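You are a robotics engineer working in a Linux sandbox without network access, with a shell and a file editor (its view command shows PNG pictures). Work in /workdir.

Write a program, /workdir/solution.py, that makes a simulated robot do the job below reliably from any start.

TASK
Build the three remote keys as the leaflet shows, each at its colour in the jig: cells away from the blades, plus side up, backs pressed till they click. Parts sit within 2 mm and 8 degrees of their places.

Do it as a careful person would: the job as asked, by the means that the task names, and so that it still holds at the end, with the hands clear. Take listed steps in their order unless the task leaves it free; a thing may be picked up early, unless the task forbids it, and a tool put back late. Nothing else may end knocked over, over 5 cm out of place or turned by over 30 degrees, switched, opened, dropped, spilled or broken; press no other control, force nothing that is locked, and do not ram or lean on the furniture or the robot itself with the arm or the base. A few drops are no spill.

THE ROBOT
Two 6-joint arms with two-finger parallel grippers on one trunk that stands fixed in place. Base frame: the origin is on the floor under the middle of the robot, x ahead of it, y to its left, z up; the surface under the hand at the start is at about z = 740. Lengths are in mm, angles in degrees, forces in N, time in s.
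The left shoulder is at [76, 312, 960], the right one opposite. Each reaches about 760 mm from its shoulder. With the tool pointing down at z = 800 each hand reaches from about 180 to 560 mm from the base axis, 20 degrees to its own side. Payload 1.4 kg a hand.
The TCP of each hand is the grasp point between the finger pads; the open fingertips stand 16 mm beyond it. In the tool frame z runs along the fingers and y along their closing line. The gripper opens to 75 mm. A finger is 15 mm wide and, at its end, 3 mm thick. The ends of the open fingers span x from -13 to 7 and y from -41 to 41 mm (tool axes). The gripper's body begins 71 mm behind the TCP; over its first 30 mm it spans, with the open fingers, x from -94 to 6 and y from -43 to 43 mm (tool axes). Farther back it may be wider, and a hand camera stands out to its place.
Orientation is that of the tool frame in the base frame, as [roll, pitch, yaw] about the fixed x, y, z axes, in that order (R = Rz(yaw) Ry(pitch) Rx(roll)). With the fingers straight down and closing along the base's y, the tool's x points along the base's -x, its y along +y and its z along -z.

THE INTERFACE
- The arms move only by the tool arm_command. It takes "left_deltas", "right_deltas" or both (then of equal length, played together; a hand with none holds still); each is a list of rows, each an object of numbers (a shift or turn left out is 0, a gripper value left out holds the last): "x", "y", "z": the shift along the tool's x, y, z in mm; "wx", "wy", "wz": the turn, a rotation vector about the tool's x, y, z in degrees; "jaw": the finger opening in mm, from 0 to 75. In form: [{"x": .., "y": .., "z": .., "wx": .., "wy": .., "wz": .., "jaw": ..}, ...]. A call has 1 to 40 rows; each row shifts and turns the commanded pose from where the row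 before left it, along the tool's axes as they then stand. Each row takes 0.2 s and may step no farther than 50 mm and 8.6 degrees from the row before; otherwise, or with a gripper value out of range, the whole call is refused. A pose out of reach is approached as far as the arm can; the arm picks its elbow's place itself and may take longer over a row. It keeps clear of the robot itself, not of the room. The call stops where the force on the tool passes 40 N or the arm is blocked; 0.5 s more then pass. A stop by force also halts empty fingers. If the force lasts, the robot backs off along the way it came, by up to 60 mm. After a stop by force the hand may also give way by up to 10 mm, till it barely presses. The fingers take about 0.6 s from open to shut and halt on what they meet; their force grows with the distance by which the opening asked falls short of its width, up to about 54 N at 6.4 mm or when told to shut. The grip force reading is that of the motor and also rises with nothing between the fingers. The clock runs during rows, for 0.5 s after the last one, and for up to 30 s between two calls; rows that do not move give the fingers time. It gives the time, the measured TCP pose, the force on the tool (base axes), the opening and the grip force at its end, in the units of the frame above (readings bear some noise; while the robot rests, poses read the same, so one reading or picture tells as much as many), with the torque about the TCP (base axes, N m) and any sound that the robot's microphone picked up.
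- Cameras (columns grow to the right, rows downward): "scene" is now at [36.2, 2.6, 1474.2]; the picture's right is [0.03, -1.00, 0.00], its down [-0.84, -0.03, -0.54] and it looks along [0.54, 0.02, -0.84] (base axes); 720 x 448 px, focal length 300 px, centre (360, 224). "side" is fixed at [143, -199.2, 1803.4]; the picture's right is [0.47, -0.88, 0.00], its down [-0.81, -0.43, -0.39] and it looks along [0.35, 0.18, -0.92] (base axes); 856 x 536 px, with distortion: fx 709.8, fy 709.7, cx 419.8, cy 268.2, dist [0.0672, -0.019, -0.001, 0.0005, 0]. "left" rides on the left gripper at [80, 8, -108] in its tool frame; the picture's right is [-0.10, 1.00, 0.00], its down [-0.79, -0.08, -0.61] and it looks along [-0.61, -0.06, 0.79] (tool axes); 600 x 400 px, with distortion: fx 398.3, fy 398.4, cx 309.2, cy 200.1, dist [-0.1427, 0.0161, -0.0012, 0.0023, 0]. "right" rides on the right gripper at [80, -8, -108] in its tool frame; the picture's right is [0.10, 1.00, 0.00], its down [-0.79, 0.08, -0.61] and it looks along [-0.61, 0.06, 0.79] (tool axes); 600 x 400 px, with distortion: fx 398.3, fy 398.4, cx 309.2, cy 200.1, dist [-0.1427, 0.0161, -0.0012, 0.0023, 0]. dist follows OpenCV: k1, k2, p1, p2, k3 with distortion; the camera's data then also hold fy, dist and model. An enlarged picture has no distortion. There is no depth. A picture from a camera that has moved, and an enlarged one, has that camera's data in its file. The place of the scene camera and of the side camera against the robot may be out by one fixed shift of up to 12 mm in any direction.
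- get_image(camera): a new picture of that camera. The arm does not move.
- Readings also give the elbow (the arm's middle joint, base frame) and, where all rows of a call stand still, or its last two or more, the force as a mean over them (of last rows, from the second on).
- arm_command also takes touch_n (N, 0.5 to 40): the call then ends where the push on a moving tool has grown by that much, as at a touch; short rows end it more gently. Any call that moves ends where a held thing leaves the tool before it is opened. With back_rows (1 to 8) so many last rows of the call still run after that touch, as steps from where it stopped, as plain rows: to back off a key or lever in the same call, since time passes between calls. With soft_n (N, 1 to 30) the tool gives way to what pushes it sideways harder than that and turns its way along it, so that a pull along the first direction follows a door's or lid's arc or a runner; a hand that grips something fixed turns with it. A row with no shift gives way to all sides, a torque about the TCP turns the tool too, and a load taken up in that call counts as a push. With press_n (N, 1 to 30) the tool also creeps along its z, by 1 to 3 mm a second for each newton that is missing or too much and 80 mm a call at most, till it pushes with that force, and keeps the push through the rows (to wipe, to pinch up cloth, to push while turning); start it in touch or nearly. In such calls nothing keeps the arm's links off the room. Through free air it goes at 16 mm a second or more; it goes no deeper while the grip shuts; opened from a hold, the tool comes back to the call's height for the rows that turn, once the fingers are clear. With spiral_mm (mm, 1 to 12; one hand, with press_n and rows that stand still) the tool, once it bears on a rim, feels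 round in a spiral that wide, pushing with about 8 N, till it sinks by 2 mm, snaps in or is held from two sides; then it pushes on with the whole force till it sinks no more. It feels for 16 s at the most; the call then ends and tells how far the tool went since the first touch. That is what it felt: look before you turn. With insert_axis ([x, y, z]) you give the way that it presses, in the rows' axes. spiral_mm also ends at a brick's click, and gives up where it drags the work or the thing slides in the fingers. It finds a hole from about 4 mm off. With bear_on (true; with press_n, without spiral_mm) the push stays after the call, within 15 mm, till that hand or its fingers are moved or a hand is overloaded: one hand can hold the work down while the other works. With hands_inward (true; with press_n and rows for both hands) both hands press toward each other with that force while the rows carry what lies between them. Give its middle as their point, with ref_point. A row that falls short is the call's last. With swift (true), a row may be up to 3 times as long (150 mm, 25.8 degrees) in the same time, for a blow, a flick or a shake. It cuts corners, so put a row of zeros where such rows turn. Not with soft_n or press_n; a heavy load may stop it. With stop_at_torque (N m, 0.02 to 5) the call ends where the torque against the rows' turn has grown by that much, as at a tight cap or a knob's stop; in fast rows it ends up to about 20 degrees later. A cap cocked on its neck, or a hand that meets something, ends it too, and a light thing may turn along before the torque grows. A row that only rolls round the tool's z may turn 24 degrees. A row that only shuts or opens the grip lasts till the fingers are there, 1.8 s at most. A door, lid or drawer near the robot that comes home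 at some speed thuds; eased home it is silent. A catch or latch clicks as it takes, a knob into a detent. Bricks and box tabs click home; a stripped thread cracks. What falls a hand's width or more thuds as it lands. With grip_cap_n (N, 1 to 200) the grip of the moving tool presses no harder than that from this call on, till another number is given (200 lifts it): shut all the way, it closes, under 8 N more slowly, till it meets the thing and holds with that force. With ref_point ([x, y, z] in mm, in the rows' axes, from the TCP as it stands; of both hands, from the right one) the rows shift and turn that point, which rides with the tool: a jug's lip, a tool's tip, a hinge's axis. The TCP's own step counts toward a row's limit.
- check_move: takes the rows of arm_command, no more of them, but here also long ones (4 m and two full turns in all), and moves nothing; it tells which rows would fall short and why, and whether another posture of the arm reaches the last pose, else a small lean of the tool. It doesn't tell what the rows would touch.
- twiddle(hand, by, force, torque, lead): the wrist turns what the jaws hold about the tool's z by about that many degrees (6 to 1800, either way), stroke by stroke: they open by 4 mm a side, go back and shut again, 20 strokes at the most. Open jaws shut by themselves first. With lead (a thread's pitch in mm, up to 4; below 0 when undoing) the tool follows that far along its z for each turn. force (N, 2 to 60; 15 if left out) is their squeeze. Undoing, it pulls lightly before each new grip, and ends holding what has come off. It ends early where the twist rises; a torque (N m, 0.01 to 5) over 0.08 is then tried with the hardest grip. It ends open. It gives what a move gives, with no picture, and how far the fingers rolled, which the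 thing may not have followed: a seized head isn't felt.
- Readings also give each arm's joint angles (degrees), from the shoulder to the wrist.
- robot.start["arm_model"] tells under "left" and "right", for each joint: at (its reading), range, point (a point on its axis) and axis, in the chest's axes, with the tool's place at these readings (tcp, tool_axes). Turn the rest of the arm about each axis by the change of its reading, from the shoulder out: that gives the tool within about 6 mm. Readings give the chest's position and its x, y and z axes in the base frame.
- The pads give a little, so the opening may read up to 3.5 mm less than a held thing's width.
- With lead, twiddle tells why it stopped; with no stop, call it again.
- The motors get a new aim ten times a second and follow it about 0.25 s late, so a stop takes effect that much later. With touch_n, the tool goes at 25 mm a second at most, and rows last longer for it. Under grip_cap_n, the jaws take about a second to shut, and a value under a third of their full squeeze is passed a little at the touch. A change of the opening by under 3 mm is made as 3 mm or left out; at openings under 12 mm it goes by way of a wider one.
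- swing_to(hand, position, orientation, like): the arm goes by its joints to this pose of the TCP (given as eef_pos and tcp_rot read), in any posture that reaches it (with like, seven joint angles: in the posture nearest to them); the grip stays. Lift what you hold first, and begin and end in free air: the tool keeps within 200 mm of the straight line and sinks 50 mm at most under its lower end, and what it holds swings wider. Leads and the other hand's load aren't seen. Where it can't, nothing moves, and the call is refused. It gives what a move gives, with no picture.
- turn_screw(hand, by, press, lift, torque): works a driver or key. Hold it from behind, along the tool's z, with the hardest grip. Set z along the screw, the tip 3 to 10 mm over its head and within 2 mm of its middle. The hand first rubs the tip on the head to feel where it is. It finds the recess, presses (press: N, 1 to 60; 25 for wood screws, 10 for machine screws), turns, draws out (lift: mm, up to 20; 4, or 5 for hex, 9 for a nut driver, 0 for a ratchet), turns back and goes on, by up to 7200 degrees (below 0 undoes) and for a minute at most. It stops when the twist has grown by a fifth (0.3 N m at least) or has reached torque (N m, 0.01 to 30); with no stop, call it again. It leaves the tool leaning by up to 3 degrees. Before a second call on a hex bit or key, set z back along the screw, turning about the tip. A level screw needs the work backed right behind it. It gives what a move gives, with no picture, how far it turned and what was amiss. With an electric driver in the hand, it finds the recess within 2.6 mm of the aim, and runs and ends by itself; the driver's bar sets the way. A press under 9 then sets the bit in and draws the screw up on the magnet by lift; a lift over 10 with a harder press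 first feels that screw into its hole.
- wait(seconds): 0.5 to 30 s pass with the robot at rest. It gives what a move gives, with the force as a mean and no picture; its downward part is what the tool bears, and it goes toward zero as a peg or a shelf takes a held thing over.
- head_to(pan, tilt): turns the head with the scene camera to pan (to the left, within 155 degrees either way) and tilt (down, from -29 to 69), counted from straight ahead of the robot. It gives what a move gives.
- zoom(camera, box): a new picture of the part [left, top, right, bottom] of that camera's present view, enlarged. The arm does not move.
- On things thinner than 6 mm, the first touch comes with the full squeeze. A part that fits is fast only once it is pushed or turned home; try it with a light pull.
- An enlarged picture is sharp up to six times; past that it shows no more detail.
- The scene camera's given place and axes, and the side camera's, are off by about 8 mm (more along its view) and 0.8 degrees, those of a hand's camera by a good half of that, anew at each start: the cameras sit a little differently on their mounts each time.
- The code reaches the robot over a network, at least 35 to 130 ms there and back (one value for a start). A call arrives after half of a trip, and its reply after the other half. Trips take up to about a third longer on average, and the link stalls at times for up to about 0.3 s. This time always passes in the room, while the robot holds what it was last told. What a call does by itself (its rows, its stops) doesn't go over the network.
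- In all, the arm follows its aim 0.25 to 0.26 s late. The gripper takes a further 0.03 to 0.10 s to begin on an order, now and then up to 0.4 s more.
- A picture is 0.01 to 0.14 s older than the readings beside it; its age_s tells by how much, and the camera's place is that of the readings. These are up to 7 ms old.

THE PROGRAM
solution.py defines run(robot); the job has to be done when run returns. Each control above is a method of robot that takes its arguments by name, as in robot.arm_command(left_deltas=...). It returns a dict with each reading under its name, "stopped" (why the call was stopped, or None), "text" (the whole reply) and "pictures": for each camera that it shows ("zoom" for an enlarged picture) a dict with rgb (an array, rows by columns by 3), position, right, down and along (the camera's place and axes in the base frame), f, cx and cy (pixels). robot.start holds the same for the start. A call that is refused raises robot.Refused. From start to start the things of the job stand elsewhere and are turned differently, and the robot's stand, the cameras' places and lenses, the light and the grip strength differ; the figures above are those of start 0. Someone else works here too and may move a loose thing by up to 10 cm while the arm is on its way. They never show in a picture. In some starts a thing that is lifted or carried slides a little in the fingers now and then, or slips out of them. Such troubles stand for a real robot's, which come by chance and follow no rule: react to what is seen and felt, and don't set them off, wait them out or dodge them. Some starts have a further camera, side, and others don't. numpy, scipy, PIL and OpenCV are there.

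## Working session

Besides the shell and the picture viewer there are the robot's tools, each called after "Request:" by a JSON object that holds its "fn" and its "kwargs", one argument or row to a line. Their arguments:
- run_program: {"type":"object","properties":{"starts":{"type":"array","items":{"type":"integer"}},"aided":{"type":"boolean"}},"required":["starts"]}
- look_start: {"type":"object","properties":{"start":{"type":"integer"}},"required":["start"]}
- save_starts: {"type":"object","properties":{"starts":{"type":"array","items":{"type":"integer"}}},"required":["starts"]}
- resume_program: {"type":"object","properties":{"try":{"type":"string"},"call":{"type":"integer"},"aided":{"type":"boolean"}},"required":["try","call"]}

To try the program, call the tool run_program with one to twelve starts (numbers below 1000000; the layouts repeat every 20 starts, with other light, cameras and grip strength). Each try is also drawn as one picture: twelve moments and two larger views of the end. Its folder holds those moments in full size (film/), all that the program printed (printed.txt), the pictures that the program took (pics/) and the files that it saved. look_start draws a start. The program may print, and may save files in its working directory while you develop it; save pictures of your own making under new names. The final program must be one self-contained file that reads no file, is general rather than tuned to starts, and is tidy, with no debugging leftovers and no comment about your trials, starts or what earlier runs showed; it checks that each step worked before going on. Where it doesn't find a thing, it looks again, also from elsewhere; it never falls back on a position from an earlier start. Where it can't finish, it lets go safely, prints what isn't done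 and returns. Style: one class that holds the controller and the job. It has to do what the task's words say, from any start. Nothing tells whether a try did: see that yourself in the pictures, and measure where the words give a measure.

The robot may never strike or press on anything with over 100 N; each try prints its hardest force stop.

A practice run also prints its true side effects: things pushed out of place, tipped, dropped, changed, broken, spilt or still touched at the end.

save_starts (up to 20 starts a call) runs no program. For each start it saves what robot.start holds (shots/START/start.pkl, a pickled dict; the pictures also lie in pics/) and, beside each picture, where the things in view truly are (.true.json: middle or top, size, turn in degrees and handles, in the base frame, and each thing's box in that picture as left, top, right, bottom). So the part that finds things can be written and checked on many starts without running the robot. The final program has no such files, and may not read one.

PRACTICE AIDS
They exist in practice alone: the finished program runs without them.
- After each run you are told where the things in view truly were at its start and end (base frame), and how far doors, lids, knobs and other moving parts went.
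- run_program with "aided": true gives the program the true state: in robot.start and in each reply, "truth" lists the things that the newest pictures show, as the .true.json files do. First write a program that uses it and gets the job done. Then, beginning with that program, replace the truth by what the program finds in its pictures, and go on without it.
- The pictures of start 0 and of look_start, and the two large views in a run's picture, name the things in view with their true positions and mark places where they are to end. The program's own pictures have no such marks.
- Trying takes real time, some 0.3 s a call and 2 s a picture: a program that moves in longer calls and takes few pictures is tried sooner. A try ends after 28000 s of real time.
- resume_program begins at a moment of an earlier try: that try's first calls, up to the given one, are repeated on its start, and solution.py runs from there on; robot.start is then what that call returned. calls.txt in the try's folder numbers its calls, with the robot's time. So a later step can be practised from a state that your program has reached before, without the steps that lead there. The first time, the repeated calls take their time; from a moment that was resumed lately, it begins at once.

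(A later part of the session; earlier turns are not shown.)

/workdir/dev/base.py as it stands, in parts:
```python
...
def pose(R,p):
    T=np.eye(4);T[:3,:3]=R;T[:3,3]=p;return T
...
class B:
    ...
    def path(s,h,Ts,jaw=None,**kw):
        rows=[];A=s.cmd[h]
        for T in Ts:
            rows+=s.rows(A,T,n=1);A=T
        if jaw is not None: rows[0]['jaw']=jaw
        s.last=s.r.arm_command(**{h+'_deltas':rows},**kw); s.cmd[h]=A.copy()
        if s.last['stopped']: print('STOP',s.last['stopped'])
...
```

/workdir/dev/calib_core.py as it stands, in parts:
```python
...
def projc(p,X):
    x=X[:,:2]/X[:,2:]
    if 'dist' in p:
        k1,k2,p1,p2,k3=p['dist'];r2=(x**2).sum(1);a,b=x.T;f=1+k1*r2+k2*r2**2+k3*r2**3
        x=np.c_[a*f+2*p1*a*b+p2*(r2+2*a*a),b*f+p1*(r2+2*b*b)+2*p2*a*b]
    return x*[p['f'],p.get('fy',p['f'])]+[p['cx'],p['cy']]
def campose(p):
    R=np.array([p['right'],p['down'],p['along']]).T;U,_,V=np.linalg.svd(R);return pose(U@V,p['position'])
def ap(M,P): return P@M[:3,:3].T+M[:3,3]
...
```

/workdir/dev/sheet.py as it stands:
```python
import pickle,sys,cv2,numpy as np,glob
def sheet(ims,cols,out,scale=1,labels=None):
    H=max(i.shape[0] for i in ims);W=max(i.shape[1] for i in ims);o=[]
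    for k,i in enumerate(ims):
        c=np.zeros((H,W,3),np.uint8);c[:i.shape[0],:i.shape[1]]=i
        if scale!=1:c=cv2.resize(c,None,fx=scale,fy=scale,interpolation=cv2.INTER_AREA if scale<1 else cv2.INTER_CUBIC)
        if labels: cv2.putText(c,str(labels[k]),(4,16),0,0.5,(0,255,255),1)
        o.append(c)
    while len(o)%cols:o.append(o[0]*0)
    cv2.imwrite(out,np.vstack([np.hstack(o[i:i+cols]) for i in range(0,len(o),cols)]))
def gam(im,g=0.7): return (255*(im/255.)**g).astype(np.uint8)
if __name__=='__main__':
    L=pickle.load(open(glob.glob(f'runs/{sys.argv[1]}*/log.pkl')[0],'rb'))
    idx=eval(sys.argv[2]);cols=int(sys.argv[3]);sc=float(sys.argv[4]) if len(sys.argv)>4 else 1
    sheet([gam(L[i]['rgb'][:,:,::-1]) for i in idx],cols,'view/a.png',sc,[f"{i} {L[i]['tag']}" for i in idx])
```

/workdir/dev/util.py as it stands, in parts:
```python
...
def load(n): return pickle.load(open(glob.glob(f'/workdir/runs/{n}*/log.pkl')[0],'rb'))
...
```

View /workdir/view/a.png

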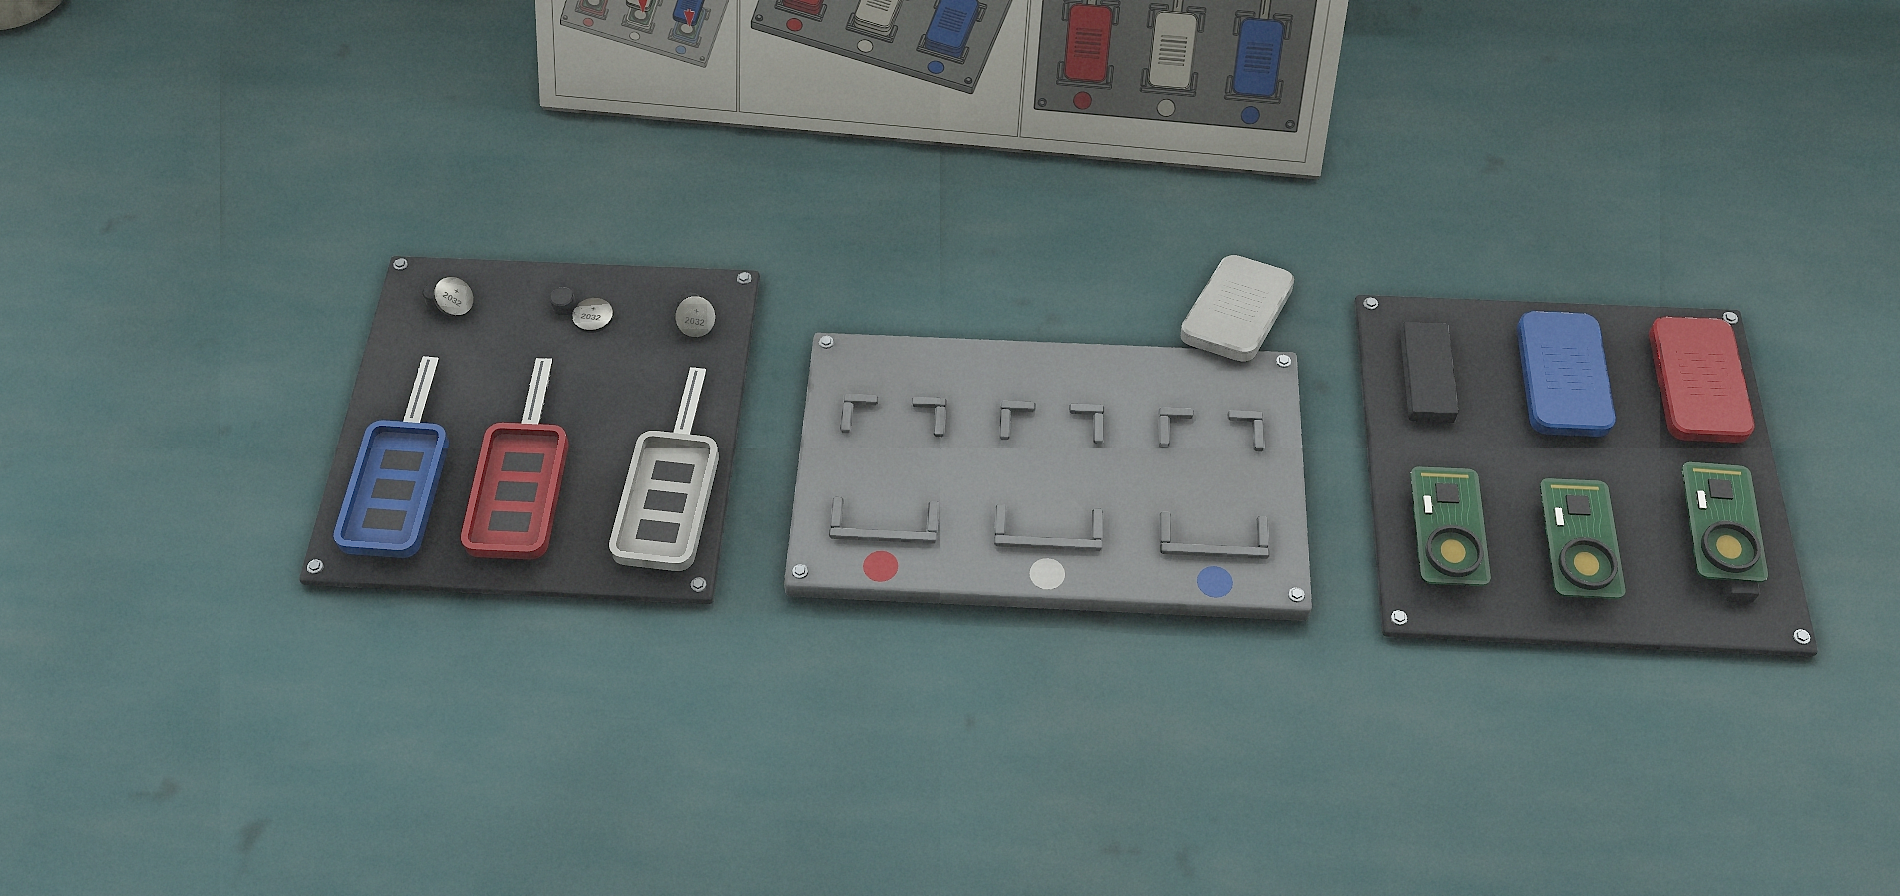

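View /workdir/view/b.png

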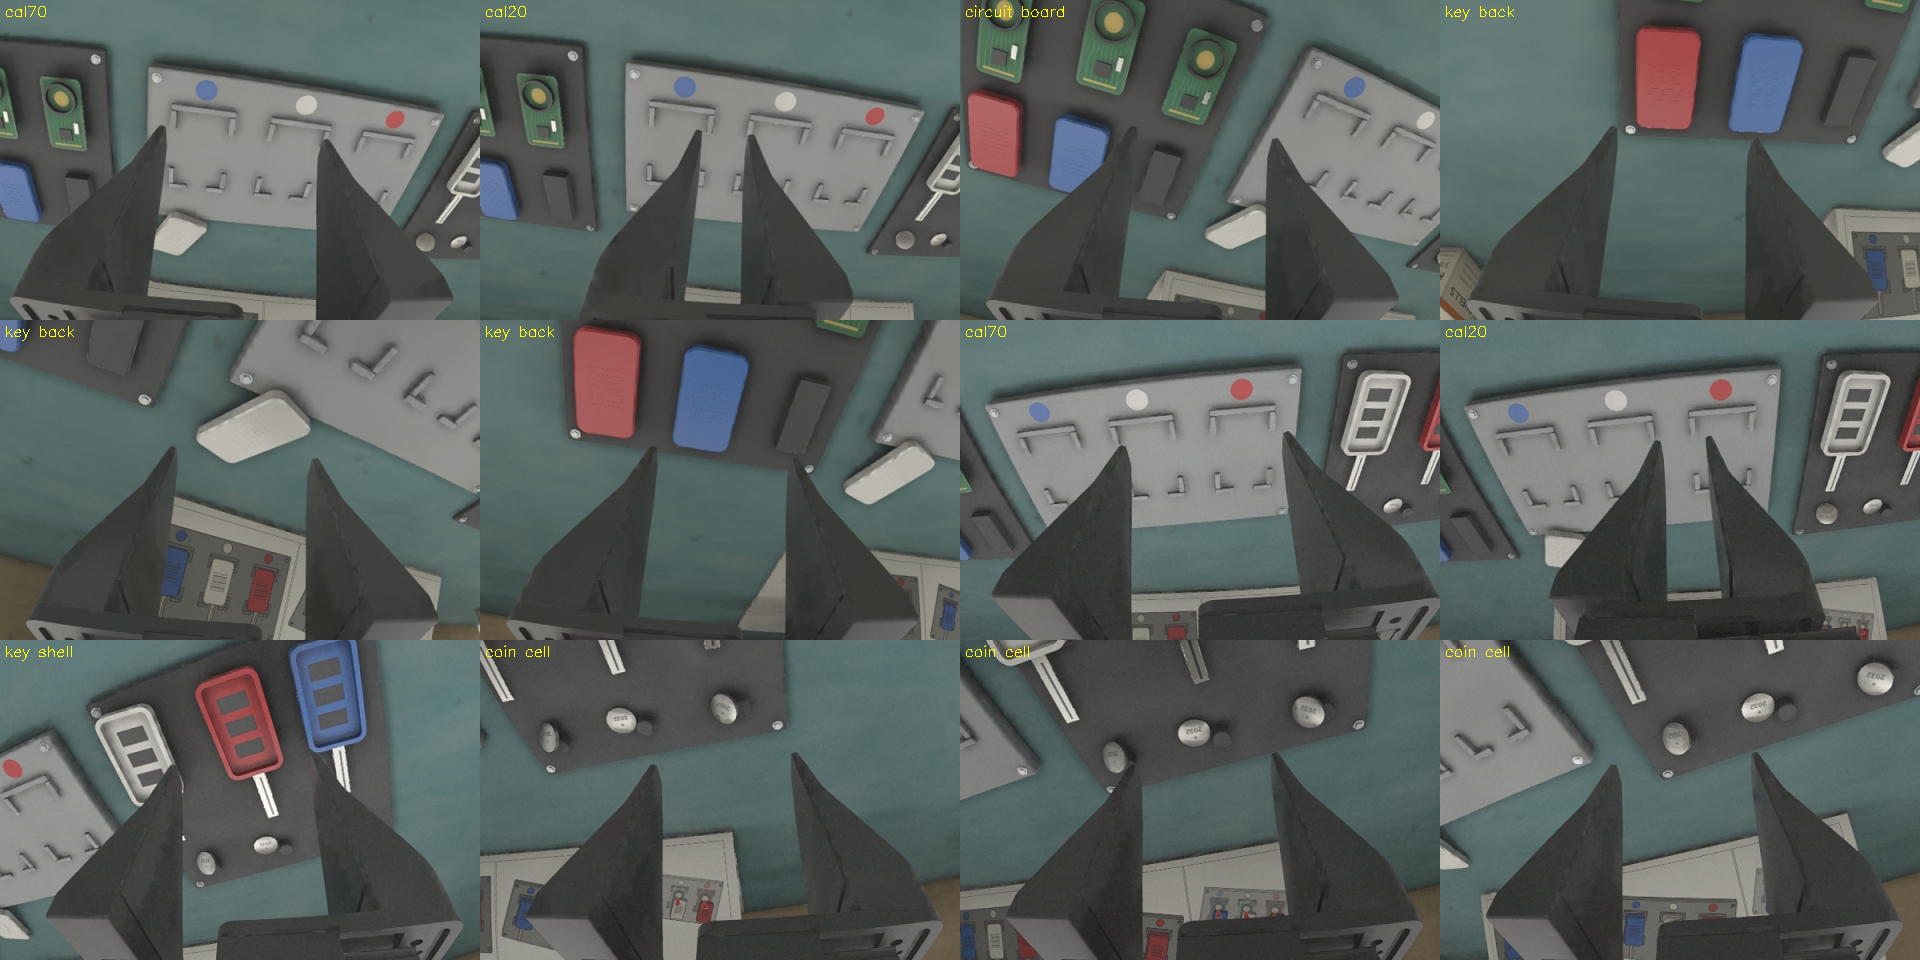

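Request:
{"fn": "run_program", "kwargs": {
  "starts": [7,10,11,12,19,3],
  "aided": true
}}

```text
start 7: the program ran to its end; ended at 67 s after 50 calls; force stops 0; side effects: none; picture: runs/010_start7/film.png
truly, at the start (base frame, mm): key shell middle [462.0, 122.0, 759.0], turned -93.0 degrees; circuit board middle [428.0, -303.0, 759.0], turned -93.0 degrees; coin cell middle [551.0, 170.0, 748.0], turned -94.0 degrees; key shell middle [453.0, 60.0, 759.0], turned -95.0 degrees; circuit board middle [437.0, -370.0, 759.0], turned -93.0 degrees; coin cell middle [547.0, 96.0, 748.0], turned -90.0 degrees; key shell middle [472.0, 185.0, 759.0], turned -93.0 degrees; circuit board middle [421.0, -431.0, 759.0], turned -93.0 degrees; coin cell middle [545.0, 56.0, 748.0], turned -97.0 degrees; key back middle [549.0, -521.0, 744.0], turned -163.0 degrees; key back middle [581.0, -323.0, 748.0], turned 23.0 degrees; key back middle [577.0, -430.0, 748.0], turned -34.0 degrees; leaflet middle [768.0, -225.0, 873.0], turned -93.0 degrees
truly, at the end (base frame, mm): key shell middle [462.0, 122.0, 759.0], turned -93.0 degrees; circuit board middle [428.0, -303.0, 759.0], turned -93.0 degrees; coin cell middle [551.0, 170.0, 748.0], turned -94.0 degrees; key shell middle [453.0, 60.0, 759.0], turned -95.0 degrees; circuit board middle [437.0, -370.0, 759.0], turned -93.0 degrees; coin cell middle [547.0, 96.0, 748.0], turned -90.0 degrees; key shell middle [472.0, 185.0, 759.0], turned -93.0 degrees; circuit board middle [421.0, -431.0, 759.0], turned -93.0 degrees; coin cell middle [545.0, 56.0, 748.0], turned -97.0 degrees; key back middle [549.0, -521.0, 744.0], turned -163.0 degrees; key back middle [581.0, -323.0, 748.0],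 turned 23.0 degrees; key back middle [577.0, -430.0, 748.0], turned -34.0 degrees

start 10: the program ran to its end; ended at 68 s after 50 calls; force stops 0; side effects: none; picture: runs/010_start10/film.png
truly, at the start (base frame, mm): key shell middle [541.0, 91.0, 759.0], turned -90.0 degrees; circuit board middle [495.0, -332.0, 759.0], turned -94.0 degrees; coin cell middle [639.0, 149.0, 757.0], turned -94.0 degrees; key shell middle [523.0, 33.0, 759.0], turned -96.0 degrees; circuit board middle [491.0, -396.0, 759.0], turned -94.0 degrees; coin cell middle [634.0, 103.0, 748.0], turned -85.0 degrees; key shell middle [549.0, 155.0, 759.0], turned -88.0 degrees; circuit board middle [493.0, -455.0, 759.0], turned -90.0 degrees; coin cell middle [633.0, 42.0, 748.0], turned -99.0 degrees; key back middle [708.0, -447.0, 744.0], turned 17.0 degrees; key back middle [600.0, -216.0, 756.0], turned 7.0 degrees; key back middle [581.0, -402.0, 754.0], turned -94.0 degrees; leaflet middle [795.0, -126.0, 873.0], turned -95.0 degrees
truly, at the end (base frame, mm): key shell middle [541.0, 91.0, 759.0], turned -90.0 degrees; circuit board middle [495.0, -332.0, 759.0], turned -94.0 degrees; coin cell middle [639.0, 149.0, 757.0], turned -94.0 degrees; key shell middle [523.0, 33.0, 759.0], turned -96.0 degrees; circuit board middle [491.0, -396.0, 759.0], turned -94.0 degrees; coin cell middle [634.0, 103.0, 748.0], turned -85.0 degrees; key shell middle [549.0, 155.0, 759.0], turned -88.0 degrees; circuit board middle [493.0, -455.0, 759.0], turned -90.0 degrees; coin cell middle [633.0, 42.0, 748.0], turned -99.0 degrees; key back middle [708.0, -447.0, 744.0], turned 17.0 degrees; key back middle [600.0, -216.0, 756.0], turned 7.0 degrees; key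 back middle [581.0, -402.0, 754.0], turned -94.0 degrees

start 11: the program ran to its end; ended at 64 s after 50 calls; force stops 0; side effects: none; picture: runs/010_start11/film.png
truly, at the start (base frame, mm): key shell middle [457.0, 239.0, 759.0], turned -88.0 degrees; circuit board middle [455.0, -187.0, 759.0], turned -88.0 degrees; coin cell middle [551.0, 306.0, 757.0], turned -88.0 degrees; key shell middle [446.0, 182.0, 759.0], turned -88.0 degrees; circuit board middle [456.0, -247.0, 759.0], turned -95.0 degrees; coin cell middle [555.0, 220.0, 748.0], turned -88.0 degrees; key shell middle [460.0, 299.0, 759.0], turned -94.0 degrees; circuit board middle [472.0, -309.0, 759.0], turned -86.0 degrees; coin cell middle [555.0, 178.0, 757.0], turned -88.0 degrees; key back middle [573.0, -439.0, 744.0], turned 139.0 degrees; key back middle [601.0, -161.0, 747.0], turned 53.0 degrees; key back middle [707.0, -283.0, 744.0], turned -126.0 degrees
truly, at the end (base frame, mm): key shell middle [457.0, 239.0, 759.0], turned -88.0 degrees; circuit board middle [455.0, -187.0, 759.0], turned -88.0 degrees; coin cell middle [551.0, 306.0, 757.0], turned -88.0 degrees; key shell middle [446.0, 182.0, 759.0], turned -88.0 degrees; circuit board middle [456.0, -247.0, 759.0], turned -95.0 degrees; coin cell middle [555.0, 220.0, 748.0], turned -88.0 degrees; key shell middle [460.0, 299.0, 759.0], turned -94.0 degrees; circuit board middle [472.0, -309.0, 759.0], turned -86.0 degrees; coin cell middle [555.0, 178.0, 757.0], turned -88.0 degrees; key back middle [573.0, -439.0, 744.0], turned 139.0 degrees; key back middle [601.0, -161.0, 747.0], turned 53.0 degrees; key back middle [707.0, -283.0, 744.0], turned -126.0 degrees

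start 12: the program ran to its end; ended at 63 s after 50 calls; force stops 0; side effects: none; picture: runs/010_start12/film.png
truly, at the start (base frame, mm): key shell middle [501.0, 129.0, 759.0], turned -87.0 degrees; circuit board middle [481.0, -302.0, 759.0], turned -91.0 degrees; coin cell middle [592.0, 184.0, 754.0], turned -85.0 degrees; key shell middle [507.0, 65.0, 759.0], turned -88.0 degrees; circuit board middle [484.0, -371.0, 759.0], turned -98.0 degrees; coin cell middle [582.0, 129.0, 748.0], turned -86.0 degrees; key shell middle [512.0, 193.0, 759.0], turned -98.0 degrees; circuit board middle [483.0, -424.0, 759.0], turned -91.0 degrees; coin cell middle [598.0, 53.0, 757.0], turned -91.0 degrees; key back middle [688.0, -320.0, 744.0], turned 166.0 degrees; key back middle [578.0, -193.0, 756.0], turned -50.0 degrees; key back middle [570.0, -367.0, 754.0], turned -91.0 degrees
truly, at the end (base frame, mm): key shell middle [501.0, 129.0, 759.0], turned -87.0 degrees; circuit board middle [481.0, -302.0, 759.0], turned -91.0 degrees; coin cell middle [592.0, 184.0, 754.0], turned -85.0 degrees; key shell middle [507.0, 65.0, 759.0], turned -88.0 degrees; circuit board middle [484.0, -371.0, 759.0], turned -98.0 degrees; coin cell middle [582.0, 129.0, 748.0], turned -86.0 degrees; key shell middle [512.0, 193.0, 759.0], turned -98.0 degrees; circuit board middle [483.0, -424.0, 759.0], turned -91.0 degrees; coin cell middle [598.0, 53.0, 757.0], turned -91.0 degrees; key back middle [688.0, -320.0, 744.0], turned 166.0 degrees; key back middle [578.0, -193.0, 756.0], turned -50.0 degrees; key back middle [570.0, -367.0, 754.0], turned -91.0 degrees

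start 19: the program ran to its end; ended at 62 s after 50 calls; force stops 0; side effects: none; picture: runs/010_start19/film.png
truly, at the start (base frame, mm): key shell middle [457.0, 256.0, 759.0], turned -84.0 degrees; circuit board middle [487.0, -169.0, 759.0], turned -84.0 degrees; coin cell middle [545.0, 330.0, 757.0], turned -84.0 degrees; key shell middle [452.0, 194.0, 759.0], turned -82.0 degrees; circuit board middle [500.0, -229.0, 759.0], turned -85.0 degrees; coin cell middle [545.0, 263.0, 755.0], turned -69.0 degrees; key shell middle [457.0, 321.0, 759.0], turned -89.0 degrees; circuit board middle [512.0, -291.0, 759.0], turned -84.0 degrees; coin cell middle [541.0, 214.0, 748.0], turned -76.0 degrees; key back middle [686.0, -222.0, 744.0], turned -16.0 degrees; key back middle [619.0, -132.0, 747.0], turned -142.0 degrees; key back middle [584.0, -223.0, 754.0], turned -84.0 degrees
truly, at the end (base frame, mm): key shell middle [457.0, 256.0, 759.0], turned -84.0 degrees; circuit board middle [487.0, -169.0, 759.0], turned -84.0 degrees; coin cell middle [545.0, 330.0, 757.0], turned -84.0 degrees; key shell middle [452.0, 194.0, 759.0], turned -82.0 degrees; circuit board middle [500.0, -229.0, 759.0], turned -85.0 degrees; coin cell middle [545.0, 263.0, 755.0], turned -69.0 degrees; key shell middle [457.0, 321.0, 759.0], turned -89.0 degrees; circuit board middle [512.0, -291.0, 759.0], turned -84.0 degrees; coin cell middle [541.0, 214.0, 748.0], turned -76.0 degrees; key back middle [686.0, -222.0, 744.0], turned -16.0 degrees; key back middle [619.0, -132.0, 747.0], turned -142.0 degrees; key back middle [584.0, -223.0, 754.0], turned -84.0 degrees

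start 3: the program ran to its end; ended at 67 s after 50 calls; force stops 0; side effects: none; picture: runs/010_start3/film.png
truly, at the start (base frame, mm): key shell middle [441.0, 305.0, 759.0], turned -84.0 degrees; circuit board middle [472.0, -120.0, 759.0], turned -84.0 degrees; coin cell middle [531.0, 365.0, 752.0], turned -84.0 degrees; key shell middle [448.0, 241.0, 759.0], turned -84.0 degrees; circuit board middle [479.0, -184.0, 759.0], turned -84.0 degrees; coin cell middle [536.0, 316.0, 757.0], turned -84.0 degrees; key shell middle [447.0, 365.0, 759.0], turned -88.0 degrees; circuit board middle [486.0, -247.0, 759.0], turned -84.0 degrees; coin cell middle [536.0, 270.0, 748.0], turned -101.0 degrees; key back middle [607.0, -364.0, 744.0], turned 24.0 degrees; key back middle [662.0, -119.0, 744.0], turned -160.0 degrees; key back middle [645.0, -234.0, 748.0], turned 99.0 degrees
truly, at the end (base frame, mm): key shell middle [441.0, 305.0, 759.0], turned -84.0 degrees; circuit board middle [472.0, -120.0, 759.0], turned -84.0 degrees; coin cell middle [531.0, 365.0, 752.0], turned -84.0 degrees; key shell middle [448.0, 241.0, 759.0], turned -84.0 degrees; circuit board middle [479.0, -184.0, 759.0], turned -84.0 degrees; coin cell middle [536.0, 316.0, 757.0], turned -84.0 degrees; key shell middle [447.0, 365.0, 759.0], turned -88.0 degrees; circuit board middle [486.0, -247.0, 759.0], turned -84.0 degrees; coin cell middle [536.0, 270.0, 748.0], turned -101.0 degrees; key back middle [607.0, -364.0, 744.0], turned 24.0 degrees; key back middle [662.0, -119.0, 744.0], turned -160.0 degrees; key back middle [645.0, -234.0, 748.0], turned 99.0 degrees
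```

```bash
cd /workdir && python3 - <<'E'
import sys;sys.path.insert(0,'dev')
from util import *
L=load('008')
ims=[]
for i in (1,4,7,10):
    im=cv2.resize(gam(L[i]['rgb'][:,:,::-1],.5),None,fx=1.5,fy=1.5,interpolation=cv2.INTER_CUBIC);ims.append(im[150:]);print(L[i]['read']['right_opening'],L[i]['f'],L[i]['cx'],L[i]['cy'])
sheet(ims,2,'view/a.png')
print([(i,p['cam'],p['tag']) for i,p in enumerate(L)][12:18])
E
```

```text
74.9 758.9 320.1 258.2
40.0 758.9 320.1 258.2
20.2 758.9 320.1 258.2
0.0 758.9 320.1 258.2
[(12, 'scene', ''), (13, 'scene', 'x'), (14, 'scene', 'y0'), (15, 'scene', 'y'), (16, 'scene', 'd'), (17, 'side', 'press')]
```

View /workdir/view/a.png

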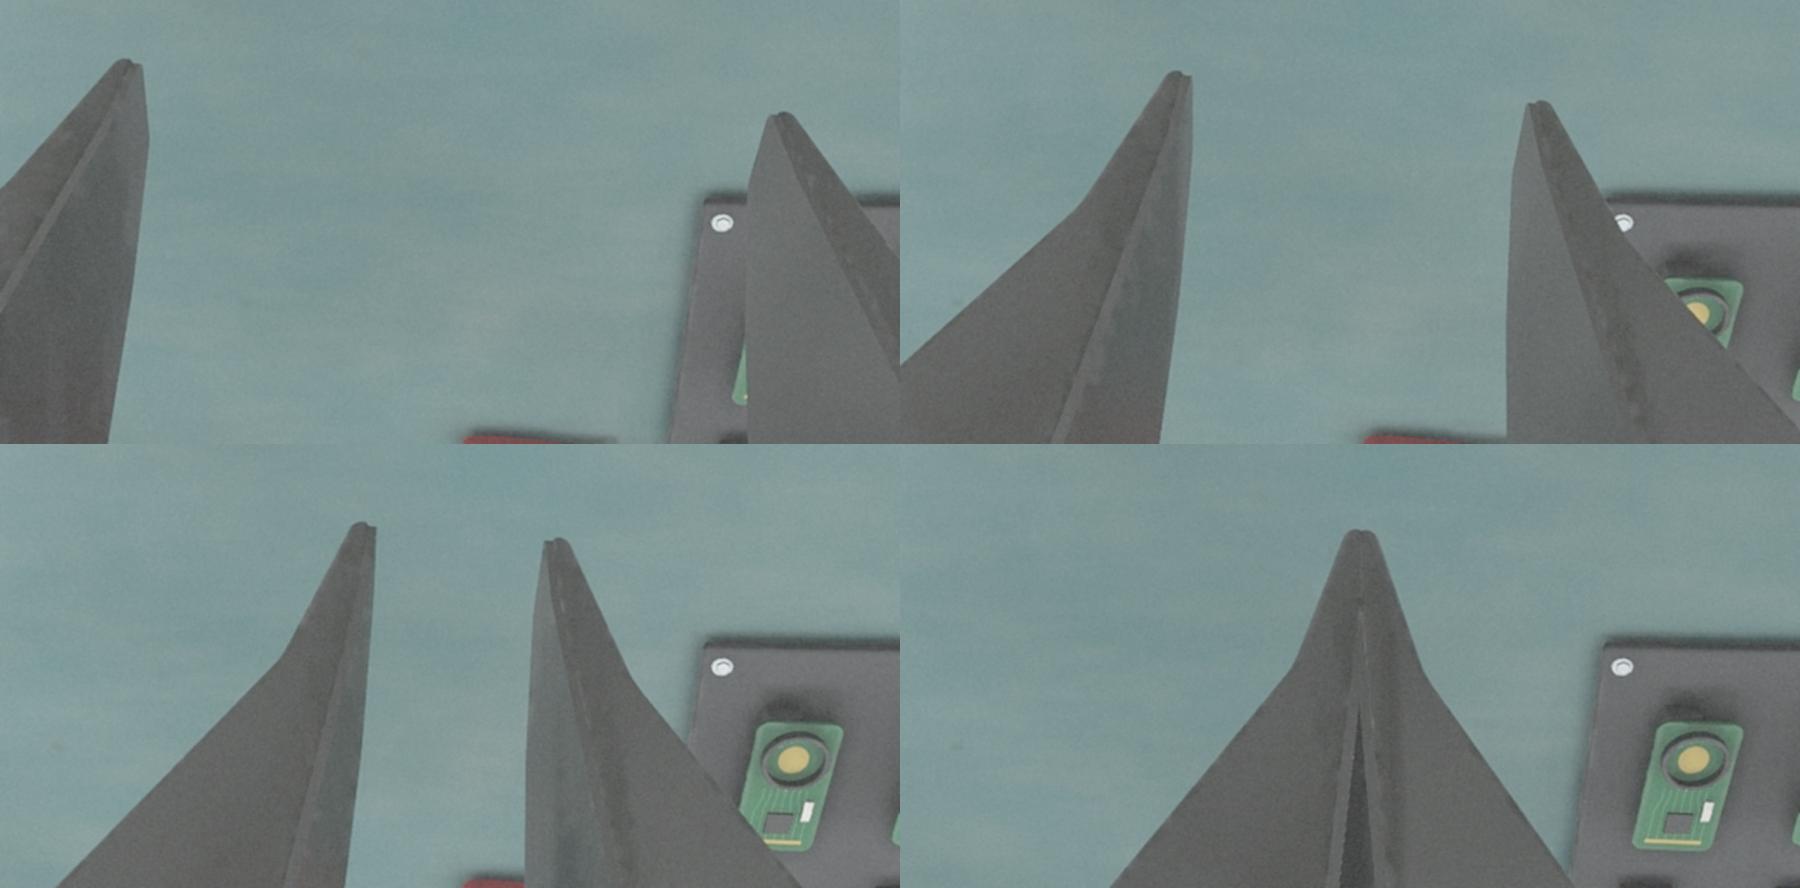

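```bash
cd /workdir && python3 - <<'E'
import sys;sys.path.insert(0,'dev')
from calib_core import *
L=load('008')
def tool(p,h): r=p['read'];return pose(Rot.from_euler('xyz',r[h+'_tcp_rot'],degrees=True).as_matrix(),r[h+'_eef_pos'])
p=L[1];M=np.linalg.inv(campose(p))@tool(p,'right');print(np.linalg.inv(M))
O=[74.9,40,20.2,0]
D=dict(A=[(142,65),(771,115),(292,76),(628,103),(376,84),(544,97)],B=[(149,138),(749,185),(293,148),(613,175),(374,155),(533,168)],C=[(117,62),(790,116),(268,74),(650,104),(353,81),(567,97),(447,90),(476,92)],K=[None,None,(182,206),(722,235),(282,214),(633,236),(394,222),(524,229)])
for k,v in D.items():
    def f(x): return np.concatenate([projc(p,ap(M,np.array([[x[0],(-1)**(i+1)*(x[1]+O[i//2]/2)+x[3],x[2]]])))[0]-(np.array(u)+[.5,150.5])/1.5 for i,u in enumerate(v) if u])
    r=least_squares(f,[0,0,10,0]);print(k,r.x,np.abs(r.fun).max())
    if k=='A':y0=r.x[3]
C=np.linalg.inv(M)
for i,u in ((0,(133,290)),(0,(108,440)),(0,(0,315)),(1,(746,330)),(1,(748,440)),(1,(899,380))):
    d=C[:3,:3]@np.r_[((np.array(u)+[.5,150.5])/1.5-[p['cx'],p['cy']])/p['f'],1];t=((-1)**(i+1)*37.45+y0-C[1,3])/d[1];print(u,C[:3,3]+t*d)
sheet([cv2.resize(gam(L[i]['rgb'][:,:,::-1],.5),None,fx=1,fy=1)[100:] for i in (0,3,9)]+[gam(L[i]['rgb'][74:374,60:660,::-1],.5) for i in (13,15,16)],3,'view/a.png')
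E
```

```text
[[   0.1    -0.79   -0.61   79.32]
 [   1.      0.08    0.06   -6.31]
 [  -0.     -0.61    0.79 -108.35]
 [   0.      0.      0.      1.  ]]
A [10.59 -0.1   8.77 -1.77] 1.2080381479225366
B [ 0.41 -0.19  8.69 -1.77] 0.6253876407184578
C [11.79  2.05  6.82 -1.91] 2.633905349400436
K [ 12.52   6.57 -19.99  -1.88] 6.414023408728781
(133, 290) [-13.47 -39.22  -3.82]
(108, 440) [-22.96 -39.22 -19.27]
(0, 315) [ 13.88 -39.22 -38.86]
(746, 330) [-12.23  35.68  -4.36]
(748, 440) [-19.85  35.68 -15.52]
(899, 380) [ 14.5   35.68 -39.67]
```

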